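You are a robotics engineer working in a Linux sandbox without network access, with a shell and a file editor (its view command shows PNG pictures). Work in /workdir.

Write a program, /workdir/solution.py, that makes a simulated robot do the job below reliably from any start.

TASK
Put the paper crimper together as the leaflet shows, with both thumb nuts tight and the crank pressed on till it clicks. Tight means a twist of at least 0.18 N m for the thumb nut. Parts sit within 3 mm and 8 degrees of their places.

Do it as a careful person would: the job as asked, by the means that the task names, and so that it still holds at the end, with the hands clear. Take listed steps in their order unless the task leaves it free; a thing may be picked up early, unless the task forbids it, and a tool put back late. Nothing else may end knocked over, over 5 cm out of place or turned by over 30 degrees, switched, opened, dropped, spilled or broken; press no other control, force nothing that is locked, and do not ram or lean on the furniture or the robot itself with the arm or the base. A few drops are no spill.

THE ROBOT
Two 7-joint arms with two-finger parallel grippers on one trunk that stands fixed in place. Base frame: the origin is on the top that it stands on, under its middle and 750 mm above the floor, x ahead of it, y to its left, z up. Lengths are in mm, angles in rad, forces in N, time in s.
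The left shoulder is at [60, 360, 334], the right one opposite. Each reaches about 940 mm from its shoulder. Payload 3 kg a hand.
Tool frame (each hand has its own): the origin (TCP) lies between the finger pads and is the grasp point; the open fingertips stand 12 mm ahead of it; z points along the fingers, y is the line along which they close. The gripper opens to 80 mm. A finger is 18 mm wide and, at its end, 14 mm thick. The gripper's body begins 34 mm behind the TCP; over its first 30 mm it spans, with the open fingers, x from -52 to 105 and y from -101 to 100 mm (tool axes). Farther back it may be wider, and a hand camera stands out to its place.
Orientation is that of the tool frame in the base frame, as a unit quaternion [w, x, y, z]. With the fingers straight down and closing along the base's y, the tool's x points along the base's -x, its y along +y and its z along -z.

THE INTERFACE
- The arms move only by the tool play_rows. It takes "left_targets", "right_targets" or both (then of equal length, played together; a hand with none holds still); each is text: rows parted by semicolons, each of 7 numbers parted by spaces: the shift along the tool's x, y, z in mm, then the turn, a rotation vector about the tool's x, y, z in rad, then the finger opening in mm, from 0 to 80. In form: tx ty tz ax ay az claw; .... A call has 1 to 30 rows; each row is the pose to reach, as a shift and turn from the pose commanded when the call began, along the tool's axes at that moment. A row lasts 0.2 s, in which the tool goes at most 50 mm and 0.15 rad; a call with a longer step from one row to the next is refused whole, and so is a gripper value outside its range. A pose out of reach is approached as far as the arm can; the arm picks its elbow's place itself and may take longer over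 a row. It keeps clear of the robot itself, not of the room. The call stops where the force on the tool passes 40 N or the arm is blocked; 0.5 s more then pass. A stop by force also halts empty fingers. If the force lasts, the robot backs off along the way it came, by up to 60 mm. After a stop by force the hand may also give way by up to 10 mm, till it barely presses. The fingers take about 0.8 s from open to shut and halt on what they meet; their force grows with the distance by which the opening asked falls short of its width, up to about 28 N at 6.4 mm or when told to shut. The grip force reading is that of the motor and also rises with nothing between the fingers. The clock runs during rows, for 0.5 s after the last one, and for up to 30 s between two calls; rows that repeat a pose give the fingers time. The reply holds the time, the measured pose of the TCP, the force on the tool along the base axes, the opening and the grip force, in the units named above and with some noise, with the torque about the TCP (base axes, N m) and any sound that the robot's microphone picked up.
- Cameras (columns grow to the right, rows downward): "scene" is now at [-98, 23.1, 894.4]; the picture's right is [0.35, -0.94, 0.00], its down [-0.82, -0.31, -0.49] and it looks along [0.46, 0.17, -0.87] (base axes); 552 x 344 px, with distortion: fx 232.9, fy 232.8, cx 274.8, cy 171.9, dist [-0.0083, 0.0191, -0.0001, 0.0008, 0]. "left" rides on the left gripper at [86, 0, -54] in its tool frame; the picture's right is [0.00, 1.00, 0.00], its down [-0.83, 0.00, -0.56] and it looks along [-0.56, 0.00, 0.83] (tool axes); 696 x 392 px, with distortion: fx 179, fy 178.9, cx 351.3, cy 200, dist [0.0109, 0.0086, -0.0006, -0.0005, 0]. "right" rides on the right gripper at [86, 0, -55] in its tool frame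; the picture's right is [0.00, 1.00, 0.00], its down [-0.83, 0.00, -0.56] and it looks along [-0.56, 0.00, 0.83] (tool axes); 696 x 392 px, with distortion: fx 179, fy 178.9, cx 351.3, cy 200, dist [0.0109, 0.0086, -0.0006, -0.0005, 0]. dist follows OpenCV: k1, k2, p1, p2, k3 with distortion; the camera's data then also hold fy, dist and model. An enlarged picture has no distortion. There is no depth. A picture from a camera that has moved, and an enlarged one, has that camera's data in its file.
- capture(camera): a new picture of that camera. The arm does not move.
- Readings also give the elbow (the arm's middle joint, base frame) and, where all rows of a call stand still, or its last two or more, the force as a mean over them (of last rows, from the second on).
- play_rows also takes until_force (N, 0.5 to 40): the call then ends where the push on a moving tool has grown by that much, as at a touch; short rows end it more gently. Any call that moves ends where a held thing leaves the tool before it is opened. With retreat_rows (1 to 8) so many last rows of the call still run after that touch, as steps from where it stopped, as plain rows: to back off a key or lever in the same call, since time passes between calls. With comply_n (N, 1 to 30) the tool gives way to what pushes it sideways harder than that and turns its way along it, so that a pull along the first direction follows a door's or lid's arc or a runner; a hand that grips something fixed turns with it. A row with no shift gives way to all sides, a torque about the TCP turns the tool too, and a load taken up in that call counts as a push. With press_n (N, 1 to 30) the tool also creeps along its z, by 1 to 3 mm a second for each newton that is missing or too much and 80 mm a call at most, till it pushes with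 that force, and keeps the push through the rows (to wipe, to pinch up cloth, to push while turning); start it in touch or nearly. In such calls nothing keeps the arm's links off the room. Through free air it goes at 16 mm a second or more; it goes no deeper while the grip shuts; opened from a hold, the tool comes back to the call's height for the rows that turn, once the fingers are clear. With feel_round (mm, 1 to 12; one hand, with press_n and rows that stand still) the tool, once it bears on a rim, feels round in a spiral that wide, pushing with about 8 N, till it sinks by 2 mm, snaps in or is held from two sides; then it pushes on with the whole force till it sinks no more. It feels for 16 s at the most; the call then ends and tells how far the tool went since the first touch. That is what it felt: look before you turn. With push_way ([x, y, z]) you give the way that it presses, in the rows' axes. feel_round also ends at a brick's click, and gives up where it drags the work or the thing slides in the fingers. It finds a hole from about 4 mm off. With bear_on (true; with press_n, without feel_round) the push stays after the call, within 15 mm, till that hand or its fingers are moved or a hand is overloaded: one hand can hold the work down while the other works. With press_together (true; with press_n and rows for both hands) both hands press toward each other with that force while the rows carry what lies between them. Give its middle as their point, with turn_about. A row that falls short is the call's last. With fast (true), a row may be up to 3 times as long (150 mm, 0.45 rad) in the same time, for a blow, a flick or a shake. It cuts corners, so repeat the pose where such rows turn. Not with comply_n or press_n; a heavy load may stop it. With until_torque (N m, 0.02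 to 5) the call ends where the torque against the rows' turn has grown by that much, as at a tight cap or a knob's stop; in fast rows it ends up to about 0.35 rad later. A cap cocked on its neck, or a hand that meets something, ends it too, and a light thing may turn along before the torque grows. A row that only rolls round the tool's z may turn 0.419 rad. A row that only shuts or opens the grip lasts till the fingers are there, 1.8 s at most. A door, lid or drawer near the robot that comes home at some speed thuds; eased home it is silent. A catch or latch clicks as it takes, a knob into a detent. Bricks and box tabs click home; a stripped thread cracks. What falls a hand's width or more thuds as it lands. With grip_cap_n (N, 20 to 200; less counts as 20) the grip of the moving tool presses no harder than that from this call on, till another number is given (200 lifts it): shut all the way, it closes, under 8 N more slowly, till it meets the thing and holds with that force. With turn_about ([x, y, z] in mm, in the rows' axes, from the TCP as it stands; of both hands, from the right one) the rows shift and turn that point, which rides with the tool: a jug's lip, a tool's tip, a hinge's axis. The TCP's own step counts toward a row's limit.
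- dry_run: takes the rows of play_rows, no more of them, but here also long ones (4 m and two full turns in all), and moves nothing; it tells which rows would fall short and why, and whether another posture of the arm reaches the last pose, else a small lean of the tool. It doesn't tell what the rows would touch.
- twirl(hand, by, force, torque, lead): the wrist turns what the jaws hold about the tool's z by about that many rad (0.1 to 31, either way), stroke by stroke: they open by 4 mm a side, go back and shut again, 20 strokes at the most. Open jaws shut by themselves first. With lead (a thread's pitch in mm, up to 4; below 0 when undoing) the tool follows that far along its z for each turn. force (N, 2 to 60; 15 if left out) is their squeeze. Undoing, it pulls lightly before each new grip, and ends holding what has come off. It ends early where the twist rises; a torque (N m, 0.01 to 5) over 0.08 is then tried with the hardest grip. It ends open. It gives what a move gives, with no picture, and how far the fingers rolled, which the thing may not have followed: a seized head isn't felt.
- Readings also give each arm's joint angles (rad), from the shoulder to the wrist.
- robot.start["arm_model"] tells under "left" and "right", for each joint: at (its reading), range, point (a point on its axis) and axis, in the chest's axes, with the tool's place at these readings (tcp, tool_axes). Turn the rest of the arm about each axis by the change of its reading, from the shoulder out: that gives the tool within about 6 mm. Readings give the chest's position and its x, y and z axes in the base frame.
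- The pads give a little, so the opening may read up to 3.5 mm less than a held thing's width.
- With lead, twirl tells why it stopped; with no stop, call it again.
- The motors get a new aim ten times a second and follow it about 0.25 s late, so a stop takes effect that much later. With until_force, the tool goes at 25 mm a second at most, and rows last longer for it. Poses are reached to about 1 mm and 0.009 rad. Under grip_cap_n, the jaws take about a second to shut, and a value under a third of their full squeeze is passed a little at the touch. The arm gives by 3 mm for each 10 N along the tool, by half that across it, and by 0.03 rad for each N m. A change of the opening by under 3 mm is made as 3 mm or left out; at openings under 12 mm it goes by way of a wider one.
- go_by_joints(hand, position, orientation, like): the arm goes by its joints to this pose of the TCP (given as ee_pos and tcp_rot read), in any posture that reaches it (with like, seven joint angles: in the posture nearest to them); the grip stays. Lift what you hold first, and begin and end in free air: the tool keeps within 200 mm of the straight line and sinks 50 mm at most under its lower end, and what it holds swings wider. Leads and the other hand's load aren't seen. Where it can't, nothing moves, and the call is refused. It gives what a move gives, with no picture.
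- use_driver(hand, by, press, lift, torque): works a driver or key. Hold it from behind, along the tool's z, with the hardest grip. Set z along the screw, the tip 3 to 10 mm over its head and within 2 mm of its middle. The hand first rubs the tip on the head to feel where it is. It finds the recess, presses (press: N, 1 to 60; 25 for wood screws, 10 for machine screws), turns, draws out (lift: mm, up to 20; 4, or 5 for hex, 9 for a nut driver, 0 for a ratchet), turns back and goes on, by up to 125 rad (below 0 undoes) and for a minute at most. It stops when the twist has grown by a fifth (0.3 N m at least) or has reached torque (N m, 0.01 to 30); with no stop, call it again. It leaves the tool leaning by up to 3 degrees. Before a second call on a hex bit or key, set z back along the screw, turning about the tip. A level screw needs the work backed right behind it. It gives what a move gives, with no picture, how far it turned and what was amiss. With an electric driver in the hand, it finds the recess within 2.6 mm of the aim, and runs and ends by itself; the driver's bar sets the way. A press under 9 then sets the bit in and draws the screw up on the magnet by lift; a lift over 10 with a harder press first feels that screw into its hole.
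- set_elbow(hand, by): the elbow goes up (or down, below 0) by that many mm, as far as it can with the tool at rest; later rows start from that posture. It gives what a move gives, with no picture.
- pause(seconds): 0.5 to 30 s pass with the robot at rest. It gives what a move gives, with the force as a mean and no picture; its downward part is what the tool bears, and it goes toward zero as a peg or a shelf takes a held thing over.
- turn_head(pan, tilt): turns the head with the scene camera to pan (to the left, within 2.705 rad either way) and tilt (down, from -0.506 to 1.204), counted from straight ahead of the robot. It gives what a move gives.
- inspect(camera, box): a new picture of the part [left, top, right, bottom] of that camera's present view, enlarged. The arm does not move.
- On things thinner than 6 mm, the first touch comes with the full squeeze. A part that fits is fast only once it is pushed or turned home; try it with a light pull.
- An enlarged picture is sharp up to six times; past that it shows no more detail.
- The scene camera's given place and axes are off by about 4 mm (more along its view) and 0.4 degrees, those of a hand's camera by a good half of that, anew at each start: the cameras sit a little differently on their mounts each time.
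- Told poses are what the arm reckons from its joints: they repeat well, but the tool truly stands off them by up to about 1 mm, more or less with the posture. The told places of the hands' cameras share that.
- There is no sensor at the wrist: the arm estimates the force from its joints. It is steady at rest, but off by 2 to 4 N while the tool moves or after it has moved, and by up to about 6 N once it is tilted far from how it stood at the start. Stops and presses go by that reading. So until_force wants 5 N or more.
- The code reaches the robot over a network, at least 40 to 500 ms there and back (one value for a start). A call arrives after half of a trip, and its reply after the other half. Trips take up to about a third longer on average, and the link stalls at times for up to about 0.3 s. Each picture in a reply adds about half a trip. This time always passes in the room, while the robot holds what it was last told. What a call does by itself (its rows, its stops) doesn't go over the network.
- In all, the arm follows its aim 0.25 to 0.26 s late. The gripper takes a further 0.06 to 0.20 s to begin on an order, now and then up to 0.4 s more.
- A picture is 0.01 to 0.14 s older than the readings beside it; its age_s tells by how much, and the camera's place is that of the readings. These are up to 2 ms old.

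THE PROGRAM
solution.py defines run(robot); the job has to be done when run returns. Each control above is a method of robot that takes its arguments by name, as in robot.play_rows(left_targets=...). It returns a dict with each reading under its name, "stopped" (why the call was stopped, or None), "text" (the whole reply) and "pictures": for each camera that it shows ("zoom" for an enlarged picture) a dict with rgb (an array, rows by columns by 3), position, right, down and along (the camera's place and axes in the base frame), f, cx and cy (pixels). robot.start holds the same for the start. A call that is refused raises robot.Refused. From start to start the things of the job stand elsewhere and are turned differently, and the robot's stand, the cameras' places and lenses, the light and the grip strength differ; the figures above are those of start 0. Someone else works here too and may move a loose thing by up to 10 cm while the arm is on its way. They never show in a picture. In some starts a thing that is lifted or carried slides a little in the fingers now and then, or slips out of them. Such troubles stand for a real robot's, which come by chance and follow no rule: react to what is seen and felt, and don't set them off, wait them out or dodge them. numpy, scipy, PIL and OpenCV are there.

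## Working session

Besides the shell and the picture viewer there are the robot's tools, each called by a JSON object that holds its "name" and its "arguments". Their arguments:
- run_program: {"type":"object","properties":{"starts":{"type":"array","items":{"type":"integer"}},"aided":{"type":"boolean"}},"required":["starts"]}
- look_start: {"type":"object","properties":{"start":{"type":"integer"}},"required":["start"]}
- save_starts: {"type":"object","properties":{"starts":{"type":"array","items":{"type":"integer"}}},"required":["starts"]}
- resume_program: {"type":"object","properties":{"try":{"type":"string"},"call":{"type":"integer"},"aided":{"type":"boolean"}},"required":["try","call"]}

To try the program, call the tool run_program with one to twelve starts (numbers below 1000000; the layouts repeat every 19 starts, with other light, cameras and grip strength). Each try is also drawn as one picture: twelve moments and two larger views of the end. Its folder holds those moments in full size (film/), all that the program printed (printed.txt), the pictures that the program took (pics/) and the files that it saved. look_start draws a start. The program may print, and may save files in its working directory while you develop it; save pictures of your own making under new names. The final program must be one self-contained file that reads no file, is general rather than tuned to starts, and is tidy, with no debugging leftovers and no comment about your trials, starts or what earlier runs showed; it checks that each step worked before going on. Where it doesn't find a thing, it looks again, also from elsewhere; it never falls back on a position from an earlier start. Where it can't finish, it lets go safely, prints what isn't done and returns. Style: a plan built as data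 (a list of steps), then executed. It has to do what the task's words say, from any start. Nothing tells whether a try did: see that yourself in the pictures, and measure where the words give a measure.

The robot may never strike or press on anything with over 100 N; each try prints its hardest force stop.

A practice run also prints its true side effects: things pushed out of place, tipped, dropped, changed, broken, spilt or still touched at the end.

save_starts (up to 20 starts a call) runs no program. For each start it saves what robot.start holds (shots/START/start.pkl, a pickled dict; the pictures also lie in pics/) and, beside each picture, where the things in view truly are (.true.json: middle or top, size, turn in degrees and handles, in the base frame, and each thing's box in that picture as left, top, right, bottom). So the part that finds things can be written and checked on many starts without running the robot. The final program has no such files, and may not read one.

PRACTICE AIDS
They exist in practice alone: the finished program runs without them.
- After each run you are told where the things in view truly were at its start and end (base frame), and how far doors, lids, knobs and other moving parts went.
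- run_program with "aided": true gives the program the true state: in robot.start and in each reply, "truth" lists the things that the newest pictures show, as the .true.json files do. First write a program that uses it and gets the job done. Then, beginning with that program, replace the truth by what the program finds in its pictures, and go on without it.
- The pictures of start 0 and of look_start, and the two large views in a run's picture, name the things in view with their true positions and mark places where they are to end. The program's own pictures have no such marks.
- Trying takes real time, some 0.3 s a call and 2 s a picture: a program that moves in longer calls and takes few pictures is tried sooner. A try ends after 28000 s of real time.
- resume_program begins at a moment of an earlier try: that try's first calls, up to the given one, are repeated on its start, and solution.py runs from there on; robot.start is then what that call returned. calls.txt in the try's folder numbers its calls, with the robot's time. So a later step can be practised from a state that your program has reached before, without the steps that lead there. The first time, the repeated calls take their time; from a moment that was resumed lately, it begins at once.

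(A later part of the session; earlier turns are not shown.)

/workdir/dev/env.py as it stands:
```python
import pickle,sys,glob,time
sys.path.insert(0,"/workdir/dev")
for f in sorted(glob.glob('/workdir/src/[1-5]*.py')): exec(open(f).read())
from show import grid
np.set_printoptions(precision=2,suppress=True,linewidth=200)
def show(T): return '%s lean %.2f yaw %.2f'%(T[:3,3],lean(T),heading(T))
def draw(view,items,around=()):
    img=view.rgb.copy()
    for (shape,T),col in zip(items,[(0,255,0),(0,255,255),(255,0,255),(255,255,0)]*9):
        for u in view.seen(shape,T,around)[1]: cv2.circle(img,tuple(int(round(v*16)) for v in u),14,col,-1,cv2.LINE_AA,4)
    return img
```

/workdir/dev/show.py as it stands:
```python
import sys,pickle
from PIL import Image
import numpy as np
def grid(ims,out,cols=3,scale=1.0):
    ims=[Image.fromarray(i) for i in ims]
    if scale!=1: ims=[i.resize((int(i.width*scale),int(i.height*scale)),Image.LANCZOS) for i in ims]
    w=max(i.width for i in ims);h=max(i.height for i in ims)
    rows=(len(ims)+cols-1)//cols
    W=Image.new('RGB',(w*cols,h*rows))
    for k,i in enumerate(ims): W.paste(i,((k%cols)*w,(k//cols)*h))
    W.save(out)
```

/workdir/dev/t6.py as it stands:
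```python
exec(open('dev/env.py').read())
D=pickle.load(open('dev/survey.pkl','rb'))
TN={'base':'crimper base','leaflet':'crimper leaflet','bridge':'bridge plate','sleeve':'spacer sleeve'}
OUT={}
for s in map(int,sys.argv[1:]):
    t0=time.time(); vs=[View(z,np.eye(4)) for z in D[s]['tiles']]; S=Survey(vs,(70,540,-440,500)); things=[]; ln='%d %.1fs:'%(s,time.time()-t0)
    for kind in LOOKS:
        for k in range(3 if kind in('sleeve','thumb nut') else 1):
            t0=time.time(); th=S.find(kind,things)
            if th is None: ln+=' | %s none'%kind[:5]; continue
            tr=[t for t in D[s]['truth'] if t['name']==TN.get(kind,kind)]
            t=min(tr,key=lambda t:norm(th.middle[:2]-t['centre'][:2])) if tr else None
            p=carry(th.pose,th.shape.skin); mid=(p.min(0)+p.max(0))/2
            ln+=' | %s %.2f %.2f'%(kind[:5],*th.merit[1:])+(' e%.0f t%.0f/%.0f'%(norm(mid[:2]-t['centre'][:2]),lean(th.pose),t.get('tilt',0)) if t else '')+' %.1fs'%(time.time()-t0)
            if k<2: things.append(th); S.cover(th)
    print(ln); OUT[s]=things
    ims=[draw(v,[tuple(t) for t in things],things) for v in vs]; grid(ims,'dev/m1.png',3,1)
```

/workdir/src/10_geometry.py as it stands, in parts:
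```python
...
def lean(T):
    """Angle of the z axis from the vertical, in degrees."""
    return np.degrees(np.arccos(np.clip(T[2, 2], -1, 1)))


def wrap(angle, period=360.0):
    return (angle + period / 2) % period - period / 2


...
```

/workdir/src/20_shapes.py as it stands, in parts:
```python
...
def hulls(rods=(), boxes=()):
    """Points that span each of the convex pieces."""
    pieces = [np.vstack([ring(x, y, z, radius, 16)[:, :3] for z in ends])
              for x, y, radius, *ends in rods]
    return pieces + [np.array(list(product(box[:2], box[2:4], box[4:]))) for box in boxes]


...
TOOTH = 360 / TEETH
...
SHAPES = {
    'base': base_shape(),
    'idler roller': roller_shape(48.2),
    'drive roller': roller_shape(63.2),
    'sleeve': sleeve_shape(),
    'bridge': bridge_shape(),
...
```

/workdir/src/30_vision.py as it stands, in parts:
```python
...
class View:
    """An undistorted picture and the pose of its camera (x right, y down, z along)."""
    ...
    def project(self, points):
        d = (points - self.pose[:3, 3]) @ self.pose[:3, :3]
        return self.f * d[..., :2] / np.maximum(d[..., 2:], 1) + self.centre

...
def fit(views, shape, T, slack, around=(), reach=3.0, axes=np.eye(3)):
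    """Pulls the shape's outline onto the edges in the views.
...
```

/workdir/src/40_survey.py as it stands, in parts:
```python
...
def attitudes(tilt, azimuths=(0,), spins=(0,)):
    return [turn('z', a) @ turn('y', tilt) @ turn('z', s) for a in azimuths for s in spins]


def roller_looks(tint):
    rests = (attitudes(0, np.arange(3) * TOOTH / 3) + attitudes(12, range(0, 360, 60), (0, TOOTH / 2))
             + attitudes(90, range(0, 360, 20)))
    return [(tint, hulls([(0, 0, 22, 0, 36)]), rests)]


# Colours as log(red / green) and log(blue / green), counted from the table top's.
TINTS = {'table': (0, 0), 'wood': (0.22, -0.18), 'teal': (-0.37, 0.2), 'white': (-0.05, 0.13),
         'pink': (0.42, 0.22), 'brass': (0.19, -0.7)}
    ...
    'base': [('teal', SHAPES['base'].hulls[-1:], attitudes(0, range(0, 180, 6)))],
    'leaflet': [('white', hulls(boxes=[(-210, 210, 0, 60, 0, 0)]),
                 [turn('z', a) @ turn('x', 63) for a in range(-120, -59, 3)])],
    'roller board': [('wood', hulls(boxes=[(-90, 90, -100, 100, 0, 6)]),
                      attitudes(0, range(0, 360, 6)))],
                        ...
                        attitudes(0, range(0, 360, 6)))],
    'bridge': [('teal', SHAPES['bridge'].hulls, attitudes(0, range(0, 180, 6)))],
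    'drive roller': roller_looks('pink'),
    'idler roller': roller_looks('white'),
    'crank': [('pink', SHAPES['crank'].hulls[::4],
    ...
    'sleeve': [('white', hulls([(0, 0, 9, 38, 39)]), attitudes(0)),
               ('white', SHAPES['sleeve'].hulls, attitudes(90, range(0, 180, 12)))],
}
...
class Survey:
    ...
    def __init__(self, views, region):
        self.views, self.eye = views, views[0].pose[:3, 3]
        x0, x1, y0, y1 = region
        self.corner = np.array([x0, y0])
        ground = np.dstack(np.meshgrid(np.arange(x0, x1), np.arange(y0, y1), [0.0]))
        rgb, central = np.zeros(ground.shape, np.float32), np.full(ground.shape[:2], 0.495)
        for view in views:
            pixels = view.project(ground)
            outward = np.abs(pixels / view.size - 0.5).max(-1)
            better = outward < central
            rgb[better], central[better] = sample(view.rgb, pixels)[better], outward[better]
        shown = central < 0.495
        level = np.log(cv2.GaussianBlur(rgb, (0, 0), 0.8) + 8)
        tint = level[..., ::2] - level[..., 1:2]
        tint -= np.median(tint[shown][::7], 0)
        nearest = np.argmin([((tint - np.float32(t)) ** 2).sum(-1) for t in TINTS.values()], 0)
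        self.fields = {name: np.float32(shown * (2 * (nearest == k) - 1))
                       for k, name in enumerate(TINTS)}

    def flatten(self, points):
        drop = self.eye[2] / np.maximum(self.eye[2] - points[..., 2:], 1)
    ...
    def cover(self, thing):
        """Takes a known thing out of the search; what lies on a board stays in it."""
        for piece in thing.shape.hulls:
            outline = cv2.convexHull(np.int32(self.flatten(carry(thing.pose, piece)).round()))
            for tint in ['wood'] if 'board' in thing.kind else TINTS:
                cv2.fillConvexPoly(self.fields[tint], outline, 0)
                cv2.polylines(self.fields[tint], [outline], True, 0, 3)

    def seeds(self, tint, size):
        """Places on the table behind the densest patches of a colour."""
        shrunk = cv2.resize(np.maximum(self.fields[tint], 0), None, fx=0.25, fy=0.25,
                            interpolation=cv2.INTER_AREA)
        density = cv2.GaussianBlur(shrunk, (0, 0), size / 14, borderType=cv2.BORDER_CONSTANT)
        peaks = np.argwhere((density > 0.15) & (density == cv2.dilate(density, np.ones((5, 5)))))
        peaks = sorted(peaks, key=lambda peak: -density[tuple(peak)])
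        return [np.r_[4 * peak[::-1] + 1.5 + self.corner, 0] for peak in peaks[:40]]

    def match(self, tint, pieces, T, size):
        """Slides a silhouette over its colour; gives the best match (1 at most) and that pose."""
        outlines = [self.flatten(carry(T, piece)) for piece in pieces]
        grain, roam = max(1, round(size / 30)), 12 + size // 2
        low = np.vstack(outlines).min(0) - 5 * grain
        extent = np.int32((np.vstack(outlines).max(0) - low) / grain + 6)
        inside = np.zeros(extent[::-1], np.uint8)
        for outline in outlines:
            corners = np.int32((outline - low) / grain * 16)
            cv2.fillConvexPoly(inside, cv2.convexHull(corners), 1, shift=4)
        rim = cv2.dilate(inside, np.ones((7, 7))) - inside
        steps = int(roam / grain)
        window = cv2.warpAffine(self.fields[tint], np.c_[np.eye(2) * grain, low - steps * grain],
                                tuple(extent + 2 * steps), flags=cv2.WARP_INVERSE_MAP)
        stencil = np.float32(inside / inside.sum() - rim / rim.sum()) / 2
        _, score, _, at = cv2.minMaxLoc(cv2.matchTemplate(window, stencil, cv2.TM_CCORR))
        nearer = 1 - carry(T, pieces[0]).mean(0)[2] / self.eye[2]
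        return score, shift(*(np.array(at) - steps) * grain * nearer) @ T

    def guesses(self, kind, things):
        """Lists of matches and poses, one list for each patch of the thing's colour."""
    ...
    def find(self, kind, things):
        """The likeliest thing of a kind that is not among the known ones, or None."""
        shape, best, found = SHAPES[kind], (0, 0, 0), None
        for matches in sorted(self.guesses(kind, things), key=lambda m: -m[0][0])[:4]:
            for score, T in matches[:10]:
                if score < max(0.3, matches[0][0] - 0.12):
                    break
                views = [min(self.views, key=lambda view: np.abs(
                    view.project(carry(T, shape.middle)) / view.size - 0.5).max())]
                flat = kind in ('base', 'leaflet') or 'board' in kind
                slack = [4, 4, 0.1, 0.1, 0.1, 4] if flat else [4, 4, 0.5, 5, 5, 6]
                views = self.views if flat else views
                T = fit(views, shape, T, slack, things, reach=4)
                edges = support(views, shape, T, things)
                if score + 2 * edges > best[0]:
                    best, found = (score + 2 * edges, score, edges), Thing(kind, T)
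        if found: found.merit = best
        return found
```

View /workdir/dev/m1.png

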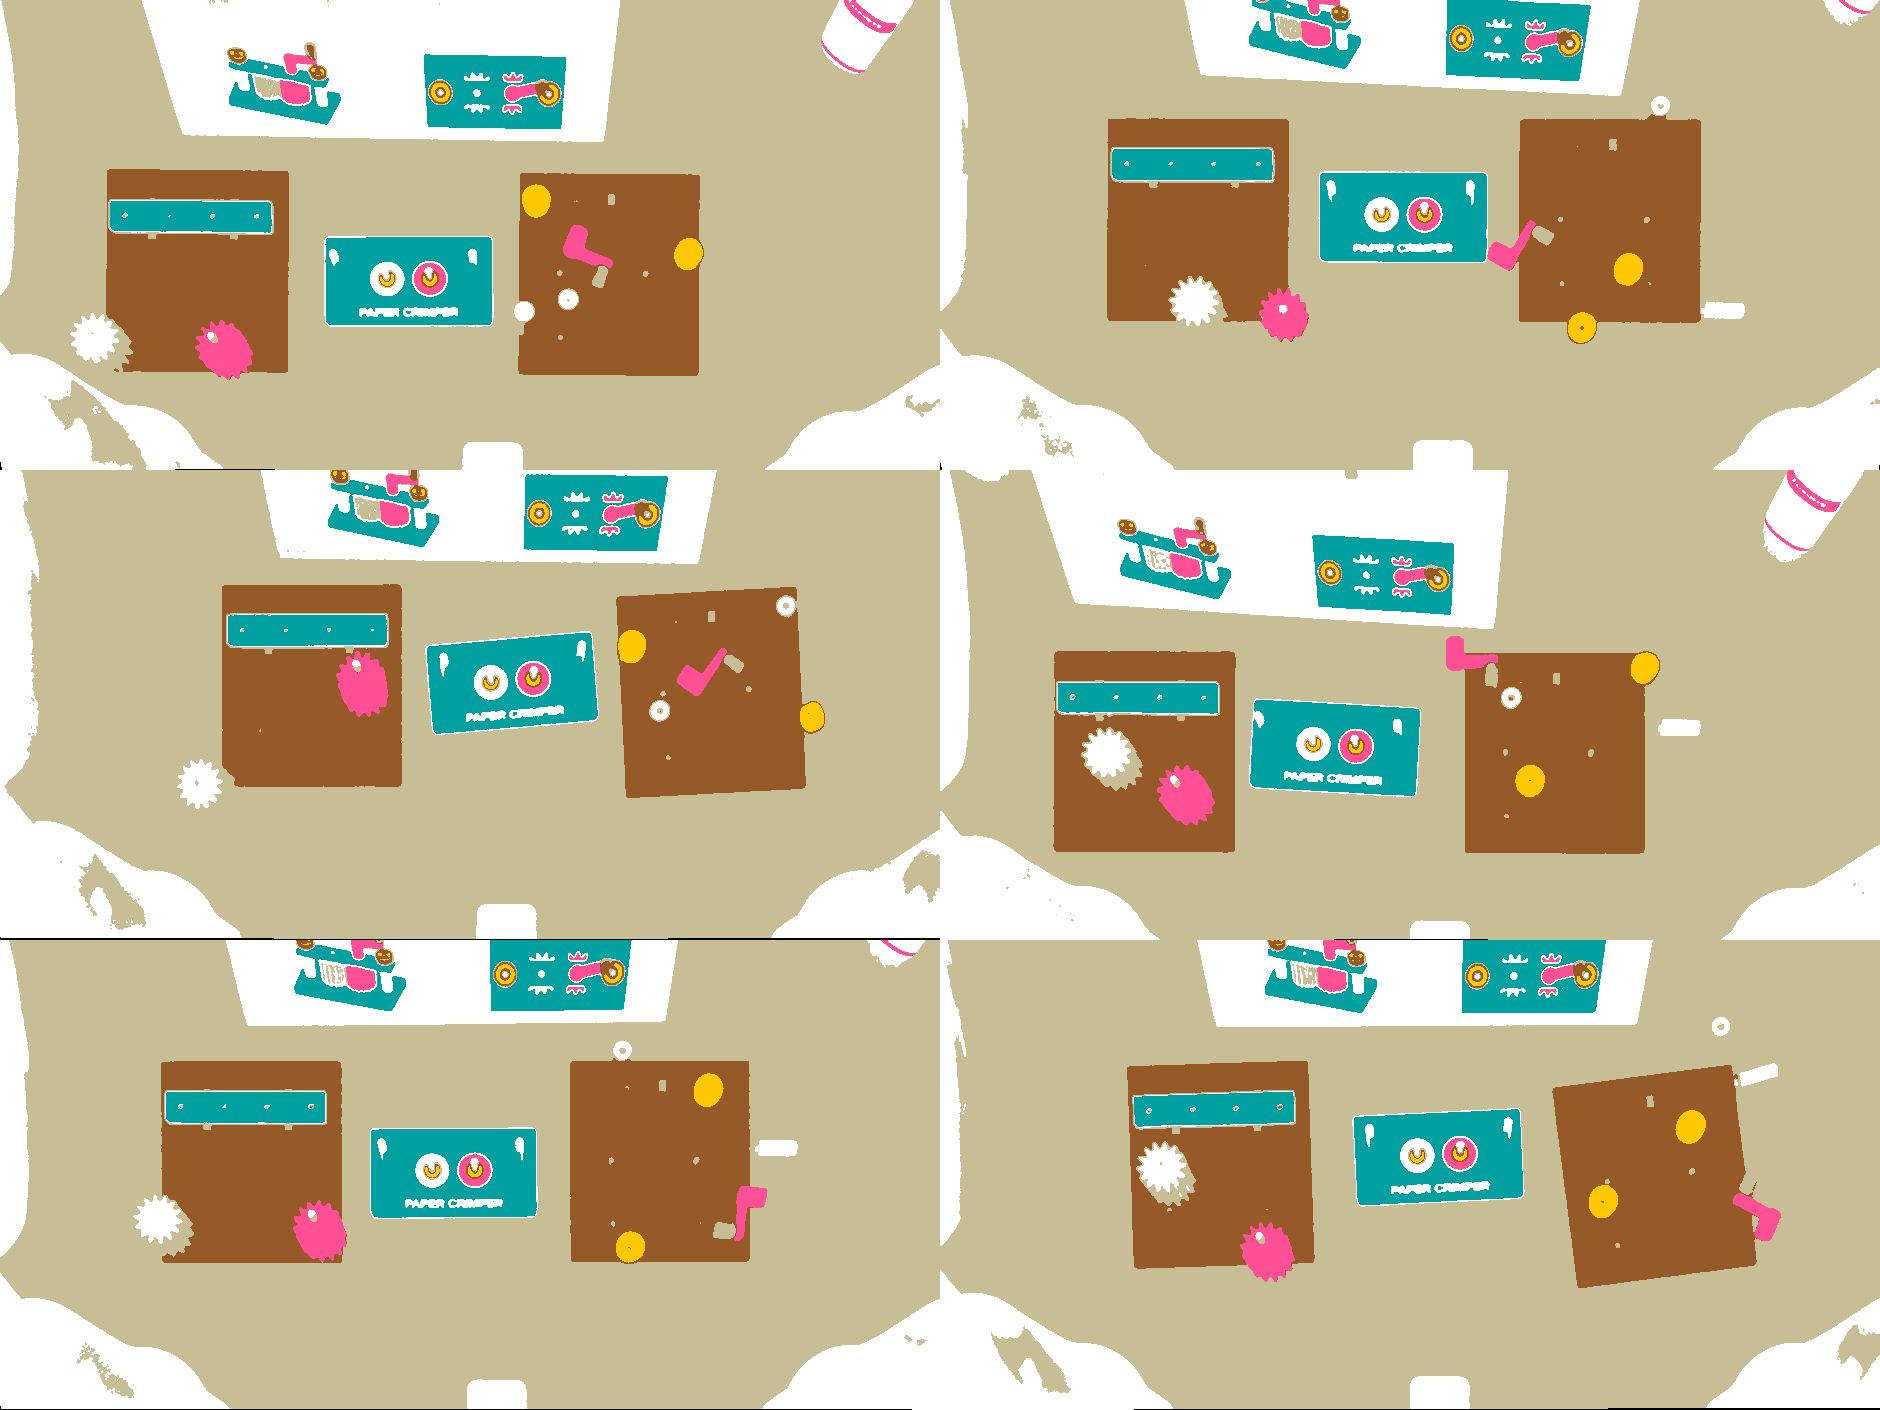

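```bash
cd /workdir; python - <<'E'
s=open('src/40_survey.py').read()
a=s.index("def roller_looks"); b=s.index("# Colours as")
s=s[:a]+'''def roller_looks(tint, coloured_from):
    standing = attitudes(0, np.arange(3) * TOOTH / 3) + attitudes(12, range(0, 360, 60), (0, 13))
    return [(tint, hulls([(0, 0, 22, coloured_from, 36)]), standing),
            (tint, hulls([(0, 0, 21, 0, 36)]), attitudes(90, range(0, 360, 20)))]


'''+s[b:]
s=s.replace("roller_looks('pink')","roller_looks('pink', 0)").replace("roller_looks('white')","roller_looks('white', 33)")
s=s.replace("('white', SHAPES['sleeve'].hulls, att","('white', hulls([(0, 0, 7.5, 0, 39)]), att")
s=s.replace('''        density = cv2.GaussianBlur(shrunk, (0, 0), size / 14, borderType=cv2.BORDER_CONSTANT)
        peaks = np.argwhere((density > 0.15) & (density == cv2.dilate(density, np.ones((5, 5)))))
''','''        near, wide = (cv2.GaussianBlur(shrunk, (0, 0), size / k) for k in (14, 6))
        density = near - wide
        peaks = np.argwhere((density > 0.08) & (density == cv2.dilate(density, np.ones((5, 5)))))
''').replace("peaks[:40]","peaks[:10]")
s=s.replace("for matches in sorted(self.guesses(kind, things), key=lambda m: -m[0][0])[:4]:","for matches in sorted(self.guesses(kind, things), key=lambda m: -m[0][0])[:3]:")
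open('src/40_survey.py','w').write(s)
s=open('dev/t6.py').read()
s=s.replace("ln+=' | %s %.2f %.2f'%(kind[:5],*th.merit[1:])+(' e%.0f t%.0f/%.0f'%(norm(mid[:2]-t['centre'][:2]),lean(th.pose),t.get('tilt',0)) if t else '')+' %.1fs'%(time.time()-t0)",
"off=(mid[:2]-t['centre'][:2]) if kind=='base' else off; ln+='|%s %.0f %.0f'%(kind[:2],100*th.merit[1],100*th.merit[2])+(' e%.0f'%norm(mid[:2]-t['centre'][:2]-off)+(' t%.0f/%.0f'%(lean(th.pose),t.get('tilt',0)) if abs(wrap(lean(th.pose)-t.get('tilt',0),180))>8 and kind!='leaflet' else '') if t else '')")
s=s.replace("    print(ln)","    print(ln,'%.0fs'%(time.time()-t1))").replace("    t0=time.time(); vs=","    t1=t0=time.time(); vs=").replace("ln='%d %.1fs:'%(s,time.time()-t0)","ln='%d'%s").replace("ln+=' | %s none'%kind[:5]","ln+='|-'")
open('dev/t6.py','w').write(s)
E
python dev/t6.py $(seq 0 18)
```

```text
0|ba 69 59 e0|le 32 23|ro 69 52|fi 83 28|br 86 68 e9|dr 80 83 e2|id 78 86 e3|cr 87 58 e1|th 95 69 e2|th 92 69 e3|th 31 36 e140 t83/0|sl 90 59 e3|sl 95 56 e2|sl 62 19 e290 t89/0 5s
1|ba 72 54 e0|le 40 47 e24|ro 87 41|fi 70 32|br 89 71 e6|dr 78 84 e1|id 78 88 e1|cr 80 51 e1|th 89 84 e1|th 94 67 e0|-|sl 72 61 e2|sl 75 57 e2|sl 45 39 e288 t92/0 4s
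2|ba 74 61 e0|le 34 68 e28|ro 89 37|fi 74 28|br 86 67 e7|dr 77 73 e1|id 76 82 e0|cr 85 68 e2|th 95 69 e1|th 90 71 e0 t20/7|-|sl 83 74 e4|sl 84 67 e3 t103/90|sl 43 26 e218 t93/0 4s
3|ba 70 50 e0|le 40 89 e28|ro 69 53|fi 81 26|br 85 64 e6|dr 79 74 e3|id 77 86 e3|cr 80 66 e3|th 92 81 e2|th 94 66 e3 t48/0|-|sl 78 68 e2|sl 86 54 e1|sl 48 38 e356 t89/0 4s
4|ba 72 67 e0|le 38 89 e25|ro 87 36|fi 71 22|br 87 75 e9|dr 78 91 e2|id 74 89 e2|cr 86 72 e0|th 93 83 e2|th 92 71 e3|-|sl 74 71 e1|sl 71 72 e2|sl 57 20 e258 t91/0 4s
5|ba 72 61 e0|le 32 38 e62|ro 89 38|fi 67 12|br 87 75 e7|dr 78 90 e1|id 72 86 e1|cr 88 70 e1|th 91 81 e1|th 94 75 e0|-|sl 72 70 e1|sl 73 60 e0|sl 53 35 e259 t93/0 4s
6|ba 70 43 e0|le 46 33 e62|ro 69 53|fi 82 55|br 83 68 e4|dr 83 80 e2|id 79 84 e1|cr 87 71 e5|th 94 69 e5 t27/0|th 95 64 e3 t25/0|th 31 27 e259 t90/0|sl 77 60 e2|sl 80 50 e1|sl 46 38 e169 t92/0 4s
7|ba 72 53 e0|le 38 91 e26|ro 68 58|fi 84 64|br 86 70 e6|dr 78 84 e1|id 77 89 e2|cr 80 57 e2|th 92 73 e1|th 93 63 e0|-|sl 73 64 e1|sl 73 58 e1|sl 47 24 e319 4s
8|ba 70 54 e0|le 38 88 e26|ro 72 50|fi 83 60 e1|br 87 64 e6|dr 79 85 e2|id 77 78 e3|cr 82 66 e1|th 91 72 e0|th 87 71 e1|-|sl 70 70 e0|sl 79 60 e0|sl 50 23 e266 4s
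9|ba 72 58 e0|le 34 82 e28|ro 74 50|fi 89 59 e2|br 86 75 e7|dr 79 88 e1|id 75 86 e2|cr 83 64 e2|th 90 85 e2|th 94 79 e2|-|sl 78 74 e3|sl 71 57 e2|sl 39 40 e248 3s
10|ba 72 64 e0|le 33 28 e53|ro 67 48|fi 86 27|br 81 72 e8|dr 76 85 e1|id 74 91 e1|cr 88 77 e1|th 95 71 e2|th 90 72 e2|-|sl 78 66 e1|sl 76 71 e4|sl 60 30 e306 t91/0 4s
11|ba 70 54 e0|le 42 41 e56|ro 64 49|fi 88 62|br 86 63 e7|dr 76 78 e1|id 79 87 e1|cr 82 62 e1|th 89 74 e1|th 96 56 e2|th 31 25 e279 t89/0|sl 83 67 e2 t102/90|sl 79 57 e2|sl 43 45 e222 t92/0 5s
12|ba 72 60 e0|le 34 64 e29|ro 71 43|fi 87 24|br 86 69 e8|dr 80 88 e1|id 79 84 e1|cr 90 65 e2|th 88 82 e2|th 91 73 e1|-|sl 78 68 e2|sl 86 59 e2|sl 56 20 e298 t92/0 3s
13|ba 65 52 e0|le 31 50 e99|ro 88 37|fi 71 20|br 89 67 e6|dr 77 85 e0|id 75 84 e1|cr 88 64 e1|th 90 75 e2|th 94 67 e1|th 31 31 e170 t89/0|sl 85 74 e2|sl 81 67 e1|sl 46 42 e162 t91/0 4s
14|ba 71 42 e0|le 40 75 e25|ro 86 37|fi 69 18|br 90 68 e6|dr 79 79 e1|id 76 85 e2|cr 81 75 e4|th 93 72 e4 t31/0|th 93 57 e3|-|sl 78 64 e3|sl 80 57 e2 t103/90|sl 47 33 e219 4s
15|ba 70 59 e0|le 36 89 e28|ro 88 41|fi 73 25|br 84 69 e6|dr 79 83 e1|id 76 88 e0|cr 81 71 e1|th 91 85 e3|th 97 72 e1|-|sl 76 69 e2|sl 66 49 e1 t79/90|sl 54 21 e187 t91/0 3s
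16|ba 73 68 e0|le 31 28 e53|ro 77 53|fi 90 56|br 86 72 e7|dr 79 76 e3|id 76 84 e4|cr 83 77 e4|th 89 84 e4|th 90 83 e3|th 31 28 e280 t85/35|sl 79 69 e1|sl 76 68 e4|sl 53 25 e278 t90/0 4s
17|ba 71 59 e0|le 34 58 e29|ro 89 30|fi 71 21|br 86 63 e6|dr 82 81 e1|id 74 80 e2|cr 86 70 e1|th 84 69 e1|th 96 62 e0|-|sl 76 59 e1|sl 77 57 e1|sl 50 17 e581 t90/0 4s
18|ba 71 56 e0|le 39 48 e22|ro 88 48|fi 69 38|br 87 73 e7|dr 79 80 e0|id 75 87 e1|cr 88 69 e1|th 94 74 e1|th 93 70 e0|-|sl 78 61 e2|sl 69 62 e1|sl 49 18 e720 t89/0 4s
```

```bash
cd /workdir; python - <<'E'
s=open('src/40_survey.py').read()
s=s.replace("""    'leaflet': [('white', hulls(boxes=[(-210, 210, 0, 60, 0, 0)]),""","""    'leaflet': [('print', hulls(boxes=[(-210, 210, 0, 50, 0, 0)]),""")
s=s.replace('''                       for k, name in enumerate(TINTS)}
''','''                       for k, name in enumerate(TINTS)}
        self.fields['print'] = np.max([self.fields[name] for name in ('white', 'teal', 'pink')], 0)
''').replace("if 'board' in thing.kind else TINTS:","if 'board' in thing.kind else self.fields:")
s=s.replace("grain, roam = max(1, round(size / 30)), 12 + size // 2","grain, roam = max(1, round(size / 30)), 12 + np.ptp(pieces[0], axis=0).max() / 2")
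open('src/40_survey.py','w').write(s)
E
python dev/t6.py 5 6 10 11 13 16 0 | cut -c1-60
```

```text
5|ba 72 61 e0|le 56 79 e25|ro 89 38|fi 67 12|br 87 75 e7|dr 
6|ba 70 43 e0|le 52 48 e23|ro 69 53|fi 82 55|br 83 68 e4|dr 
10|ba 72 64 e0|le 51 83 e26|ro 67 48|fi 86 30|br 81 72 e8|dr
11|ba 70 53 e0|le 49 87 e22|ro 64 52|fi 88 62|br 86 63 e7|dr
13|ba 68 57 e0|le 52 59 e29|ro 88 37|fi 71 20|br 89 67 e6|dr
16|ba 73 68 e0|le 47 61 e27|ro 77 53|fi 90 56|br 86 72 e7|dr
0|ba 69 59 e0|le 52 91|ro 69 52|fi 83 28|br 86 68 e9|dr 80 8
```

View /workdir/dev/m1.png

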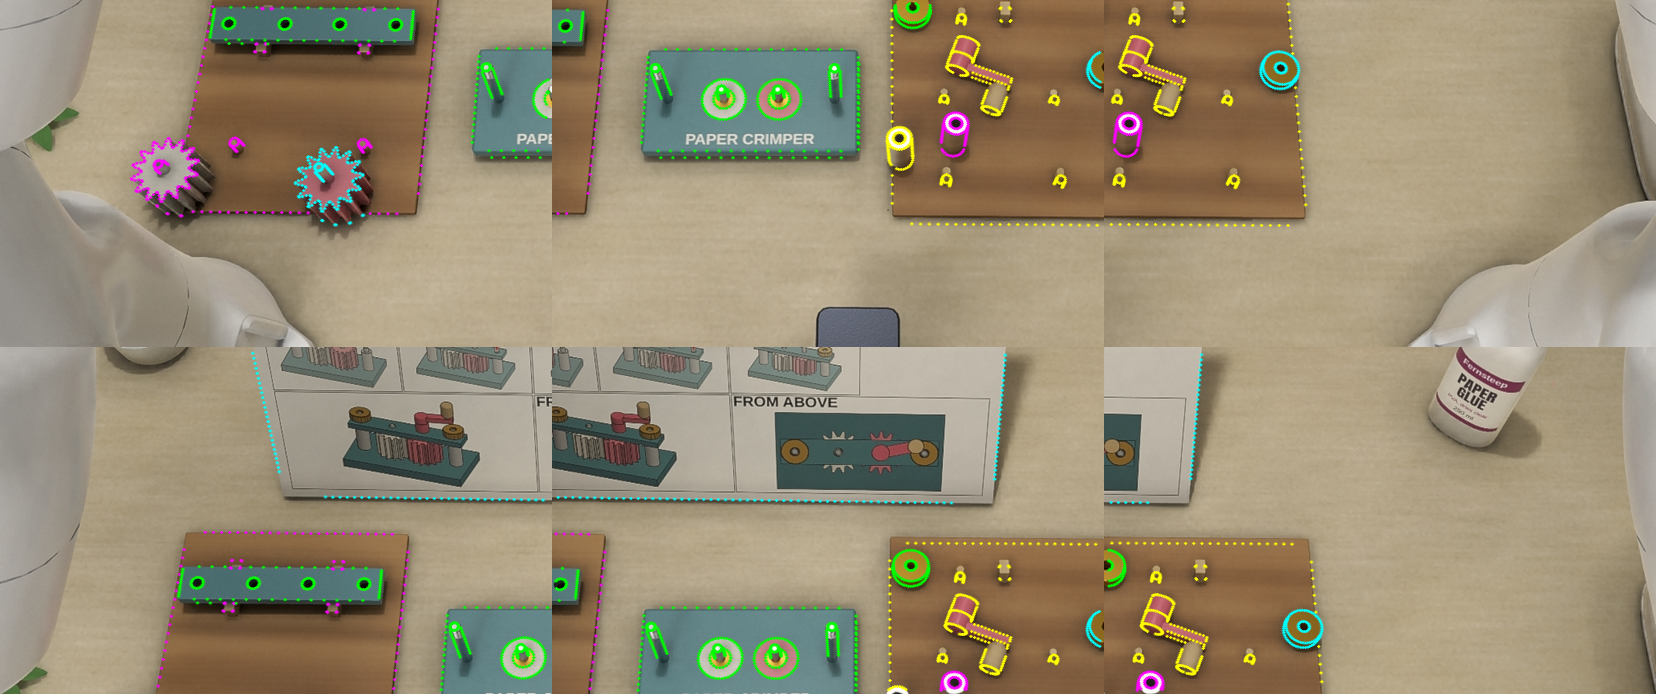

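```bash
cd /workdir; python - <<'E'
s=open('src/40_survey.py').read()
a=s.index("    'roller board': [("); b=s.index("    'bridge': [(")
s=s[:a]+'''    'fittings board': BOARD_LOOKS,
    'roller board': BOARD_LOOKS,
'''+s[b:]
s=s.replace("# Colours as","BOARD_LOOKS = [('wood', hulls(boxes=[(-90, 90, -100, 100, 0, 6)]), attitudes(0, range(0, 360, 4)))]\n\n# Colours as")
s=s.replace("round(size / 30)","round(size / 55)")
s=s.replace("T = fit(views, shape, T, slack, things, reach=4)","T = fit(views, shape, T, slack, things, reach=6 if flat else 4)")
open('src/40_survey.py','w').write(s)
E
python dev/t6.py $(seq 0 18) | awk -F'|' '{print $1,$2,"|",$3,"|",$4,"|",$5,"|",$6, $NF}' | sed 's/sl.* \([0-9]*s\)/\1/'
```

```text
0 ba 73 59 e0 | le 51 91 | fi 86 58 | ro 70 56 | br 89 68 e9 5s
1 ba 74 54 e0 | le 54 85 e27 | fi 87 65 | ro 70 59 | br 91 71 e6 4s
2 ba 76 61 e0 | le 54 86 e26 | fi 89 63 | ro 72 41 | br 92 67 e7 4s
3 ba 72 50 e0 | le 52 89 e28 | fi 84 49 | ro 71 54 | br 91 64 e6 4s
4 ba 75 67 e0 | le 54 89 e25 | fi 90 53 | ro 67 44 | br 89 75 e9 4s
5 ba 75 61 e0 | le 56 79 e25 | fi 90 59 | ro 67 49 | br 89 75 e7 4s
6 ba 73 43 e0 | le 53 80 e28 | fi 85 55 | ro 70 53 | br 87 68 e4 4s
7 ba 75 53 e0 | le 56 91 e27 | fi 86 64 | ro 67 57 | br 91 70 e6 4s
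8 ba 73 54 e0 | le 51 88 e26 | fi 87 62 e1 | ro 72 50 | br 91 64 e6 4s
9 ba 75 57 e0 | le 49 83 e28 | fi 89 59 e2 | ro 71 48 | br 90 75 e7 4s
10 ba 74 64 e0 | le 53 83 e26 | fi 84 56 | ro 70 44 | br 76 72 e8 4s
11 ba 73 55 e0 | le 53 86 e28 | fi 89 62 | ro 64 60 | br 88 63 e7 4s
12 ba 74 59 e0 | le 50 93 e27 | fi 88 56 | ro 69 44 | br 90 69 e8 4s
13 ba 72 57 e0 | le 51 76 e27 | fi 88 65 | ro 70 57 | br 90 67 e6 4s
14 ba 74 44 e0 | le 54 87 e26 | fi 87 59 | ro 71 55 | br 91 68 e6 4s
15 ba 73 58 e0 | le 49 89 e28 | fi 89 56 | ro 73 53 | br 89 70 e6 4s
16 ba 76 68 e0 | le 52 83 e26 | fi 90 56 | ro 76 53 | br 89 72 e8 4s
17 ba 73 59 e0 | le 53 86 e27 | fi 89 58 | ro 72 63 | br 89 63 e6 4s
18 ba 73 56 e0 | le 55 96 e25 | fi 90 61 | ro 69 54 | br 87 72 e7 4s
```

```bash
cd /workdir; grep -h -i -E "short|posture|refus" runs/00[2-7]*/printed.txt | cut -c1-420 | awk '{k=$0; gsub(/[-0-9.]+/,"N",k); if(!(k in s)){s[k]=1; print}}' | head -24; cat dev/kin.py | head -30
```

```text
right hand out of reach, approached as far as the arm can: row 9 (row 9: joint 4 at its end (1 is at the shoulder); short by 3.0 mm and 0.14 rad)
right hand would fall short: row 2 (row 2: the arm would meet the robot's body; short by 50.0 mm and 0.0 rad; another posture of the arm reaches the last pose)
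left go refused [ 330.   -155.09  362.83] [[ 1.48  1.09 -0.61  0.6  -0.26  2.58 -0.88]] [-1.] it found no way there; nothing moved
left go refused [ 411.7  -132.22  346.6 ] [[ 1.04  0.96 -0.12  0.74 -0.05  2.65 -0.18]] [-1.] it found no way there; nothing moved
left move [ 224. -276.  160.] err [ 7.9  2.9 -0.1] [0.21 0.27 0.65] F [-0.9, -2.2, 0.9] T [0.18, -0.1, -0.02] w 79.9 0.1 q [ 0.67  0.68  0.74  1.76 -0.55  0.93  0.33] t 102.5 3.5  ['left hand out of reach, approached as far as the arm can: row 5 (row 5: the arm would meet the other arm; short by 10.0 mm and 0.017 rad)']
left move [ 224. -276.  100.] err [ 3.5  1.2 18.9] [-0.16 -0.02  0.24] F [-0.3, -2.3, 1.4] T [0.29, -0.12, -0.1] w 79.9 0.1 q [ 0.67  0.76  0.73  1.76 -0.64  0.87  0.38] t 103.8 1.4  ["left hand out of reach, approached as far as the arm can: row 2 (row 2: the arm would meet the robot's body; short by 19.0 mm and 0.0 rad)"]
   DRY spacer sleeve1 [ 224. -276.    8.] 0 left hand would fall short: row 2 (row 2: the arm would meet the robot's body; short by 103.0 mm and 0.0 rad; no clear posture reaches the last pose from here; it does with the tool turned by [-0.122, 0.506, 0.0] rad about the base axes)
left move [ 224. -276.  160.] err [  2.2   1.3 -28.9] [ 0.36 -0.12 56.2 ] F [-1.2, -1.0, -1.2] T [0.16, -0.17, -0.07] w 79.9 0.0 q [ 0.67  0.74  0.74  1.76 -0.62  0.9   1.35] t 111.1 2.0  ['left hand out of reach, approached as far as the arm can: row 4 (row 4: the arm would meet the other arm; short by 3.0 mm and 0.087 rad)']
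refused it found no way there; nothing moved
import numpy as np
from scipy.spatial.transform import Rotation as Rot
class Chain:
    def __init__(self, start, side):
        m = start['arm_model'][side]
        axes = np.array(start['chest axes'], float).T
        origin = np.array(start['chest position'], float)
        self.at = np.array(m['at'])
        self.low, self.high = np.array(m['range']).T
        self.point = np.array(m['point']) @ axes.T + origin
        self.axis = np.array(m['axis']) @ axes.T
        self.axis /= np.linalg.norm(self.axis, axis=1)[:, None]
        self.tcp = axes @ m['tcp'] + origin
        self.tool = Rot.from_matrix(axes @ np.array(m['tool_axes']).T).as_matrix()
        self.cross = np.array([np.cross(np.eye(3), a) for a in self.axis])
    def forward(self, q):
        n = len(q)
        R = np.tile(np.eye(3), (n, 1, 1)); t = np.zeros((n, 3))
        pts = np.empty((n, 7, 3)); axs = np.empty((n, 7, 3))
        for i in range(7):
            pts[:, i] = R @ self.point[i] + t
            axs[:, i] = R @ self.axis[i]
            a = (q[:, i] - self.at[i])[:, None, None]; K = self.cross[i]
            R = R @ (np.eye(3) + np.sin(a) * K + (1 - np.cos(a)) * (K @ K))
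            t = pts[:, i] - R @ self.point[i]
        return R @ self.tcp + t, R @ self.tool, pts, axs
    def solve(self, p, R, q, rounds=60, pull=0.25):
        q = q.copy()
        mid, half = (self.low + self.high) / 2, (self.high - self.low) / 2
        for k in range(rounds):
```

```bash
cd /workdir
python - <<'E'
exec(open('dev/env.py').read())
D=pickle.load(open('dev/survey.pkl','rb'))
f=D[4]['full']; print(f['position'],f['right'],f['down'],f['along'],f['f'],f['cx'],f['cy'])
v=View(f,np.eye(4)); im=cv2.resize(f['rgb'],None,fx=3,fy=3,interpolation=cv2.INTER_CUBIC)
for x in(-50,0,50,100):
    for z,c in((0,(255,0,0)),(300,(0,255,0))):
        u=v.project(np.array([[x,0,z]],float))[0]*3+1; cv2.circle(im,tuple(int(k) for k in u),3,c,-1)
cv2.imwrite('dev/m1.png',im[400:,300:1400,::-1])
E
```

```text
[-99.9  -0.1 889. ] [-0. -1.  0.] [-0.91  0.   -0.41] [ 0.41 -0.   -0.91] 213.3 274.8 171.9
```

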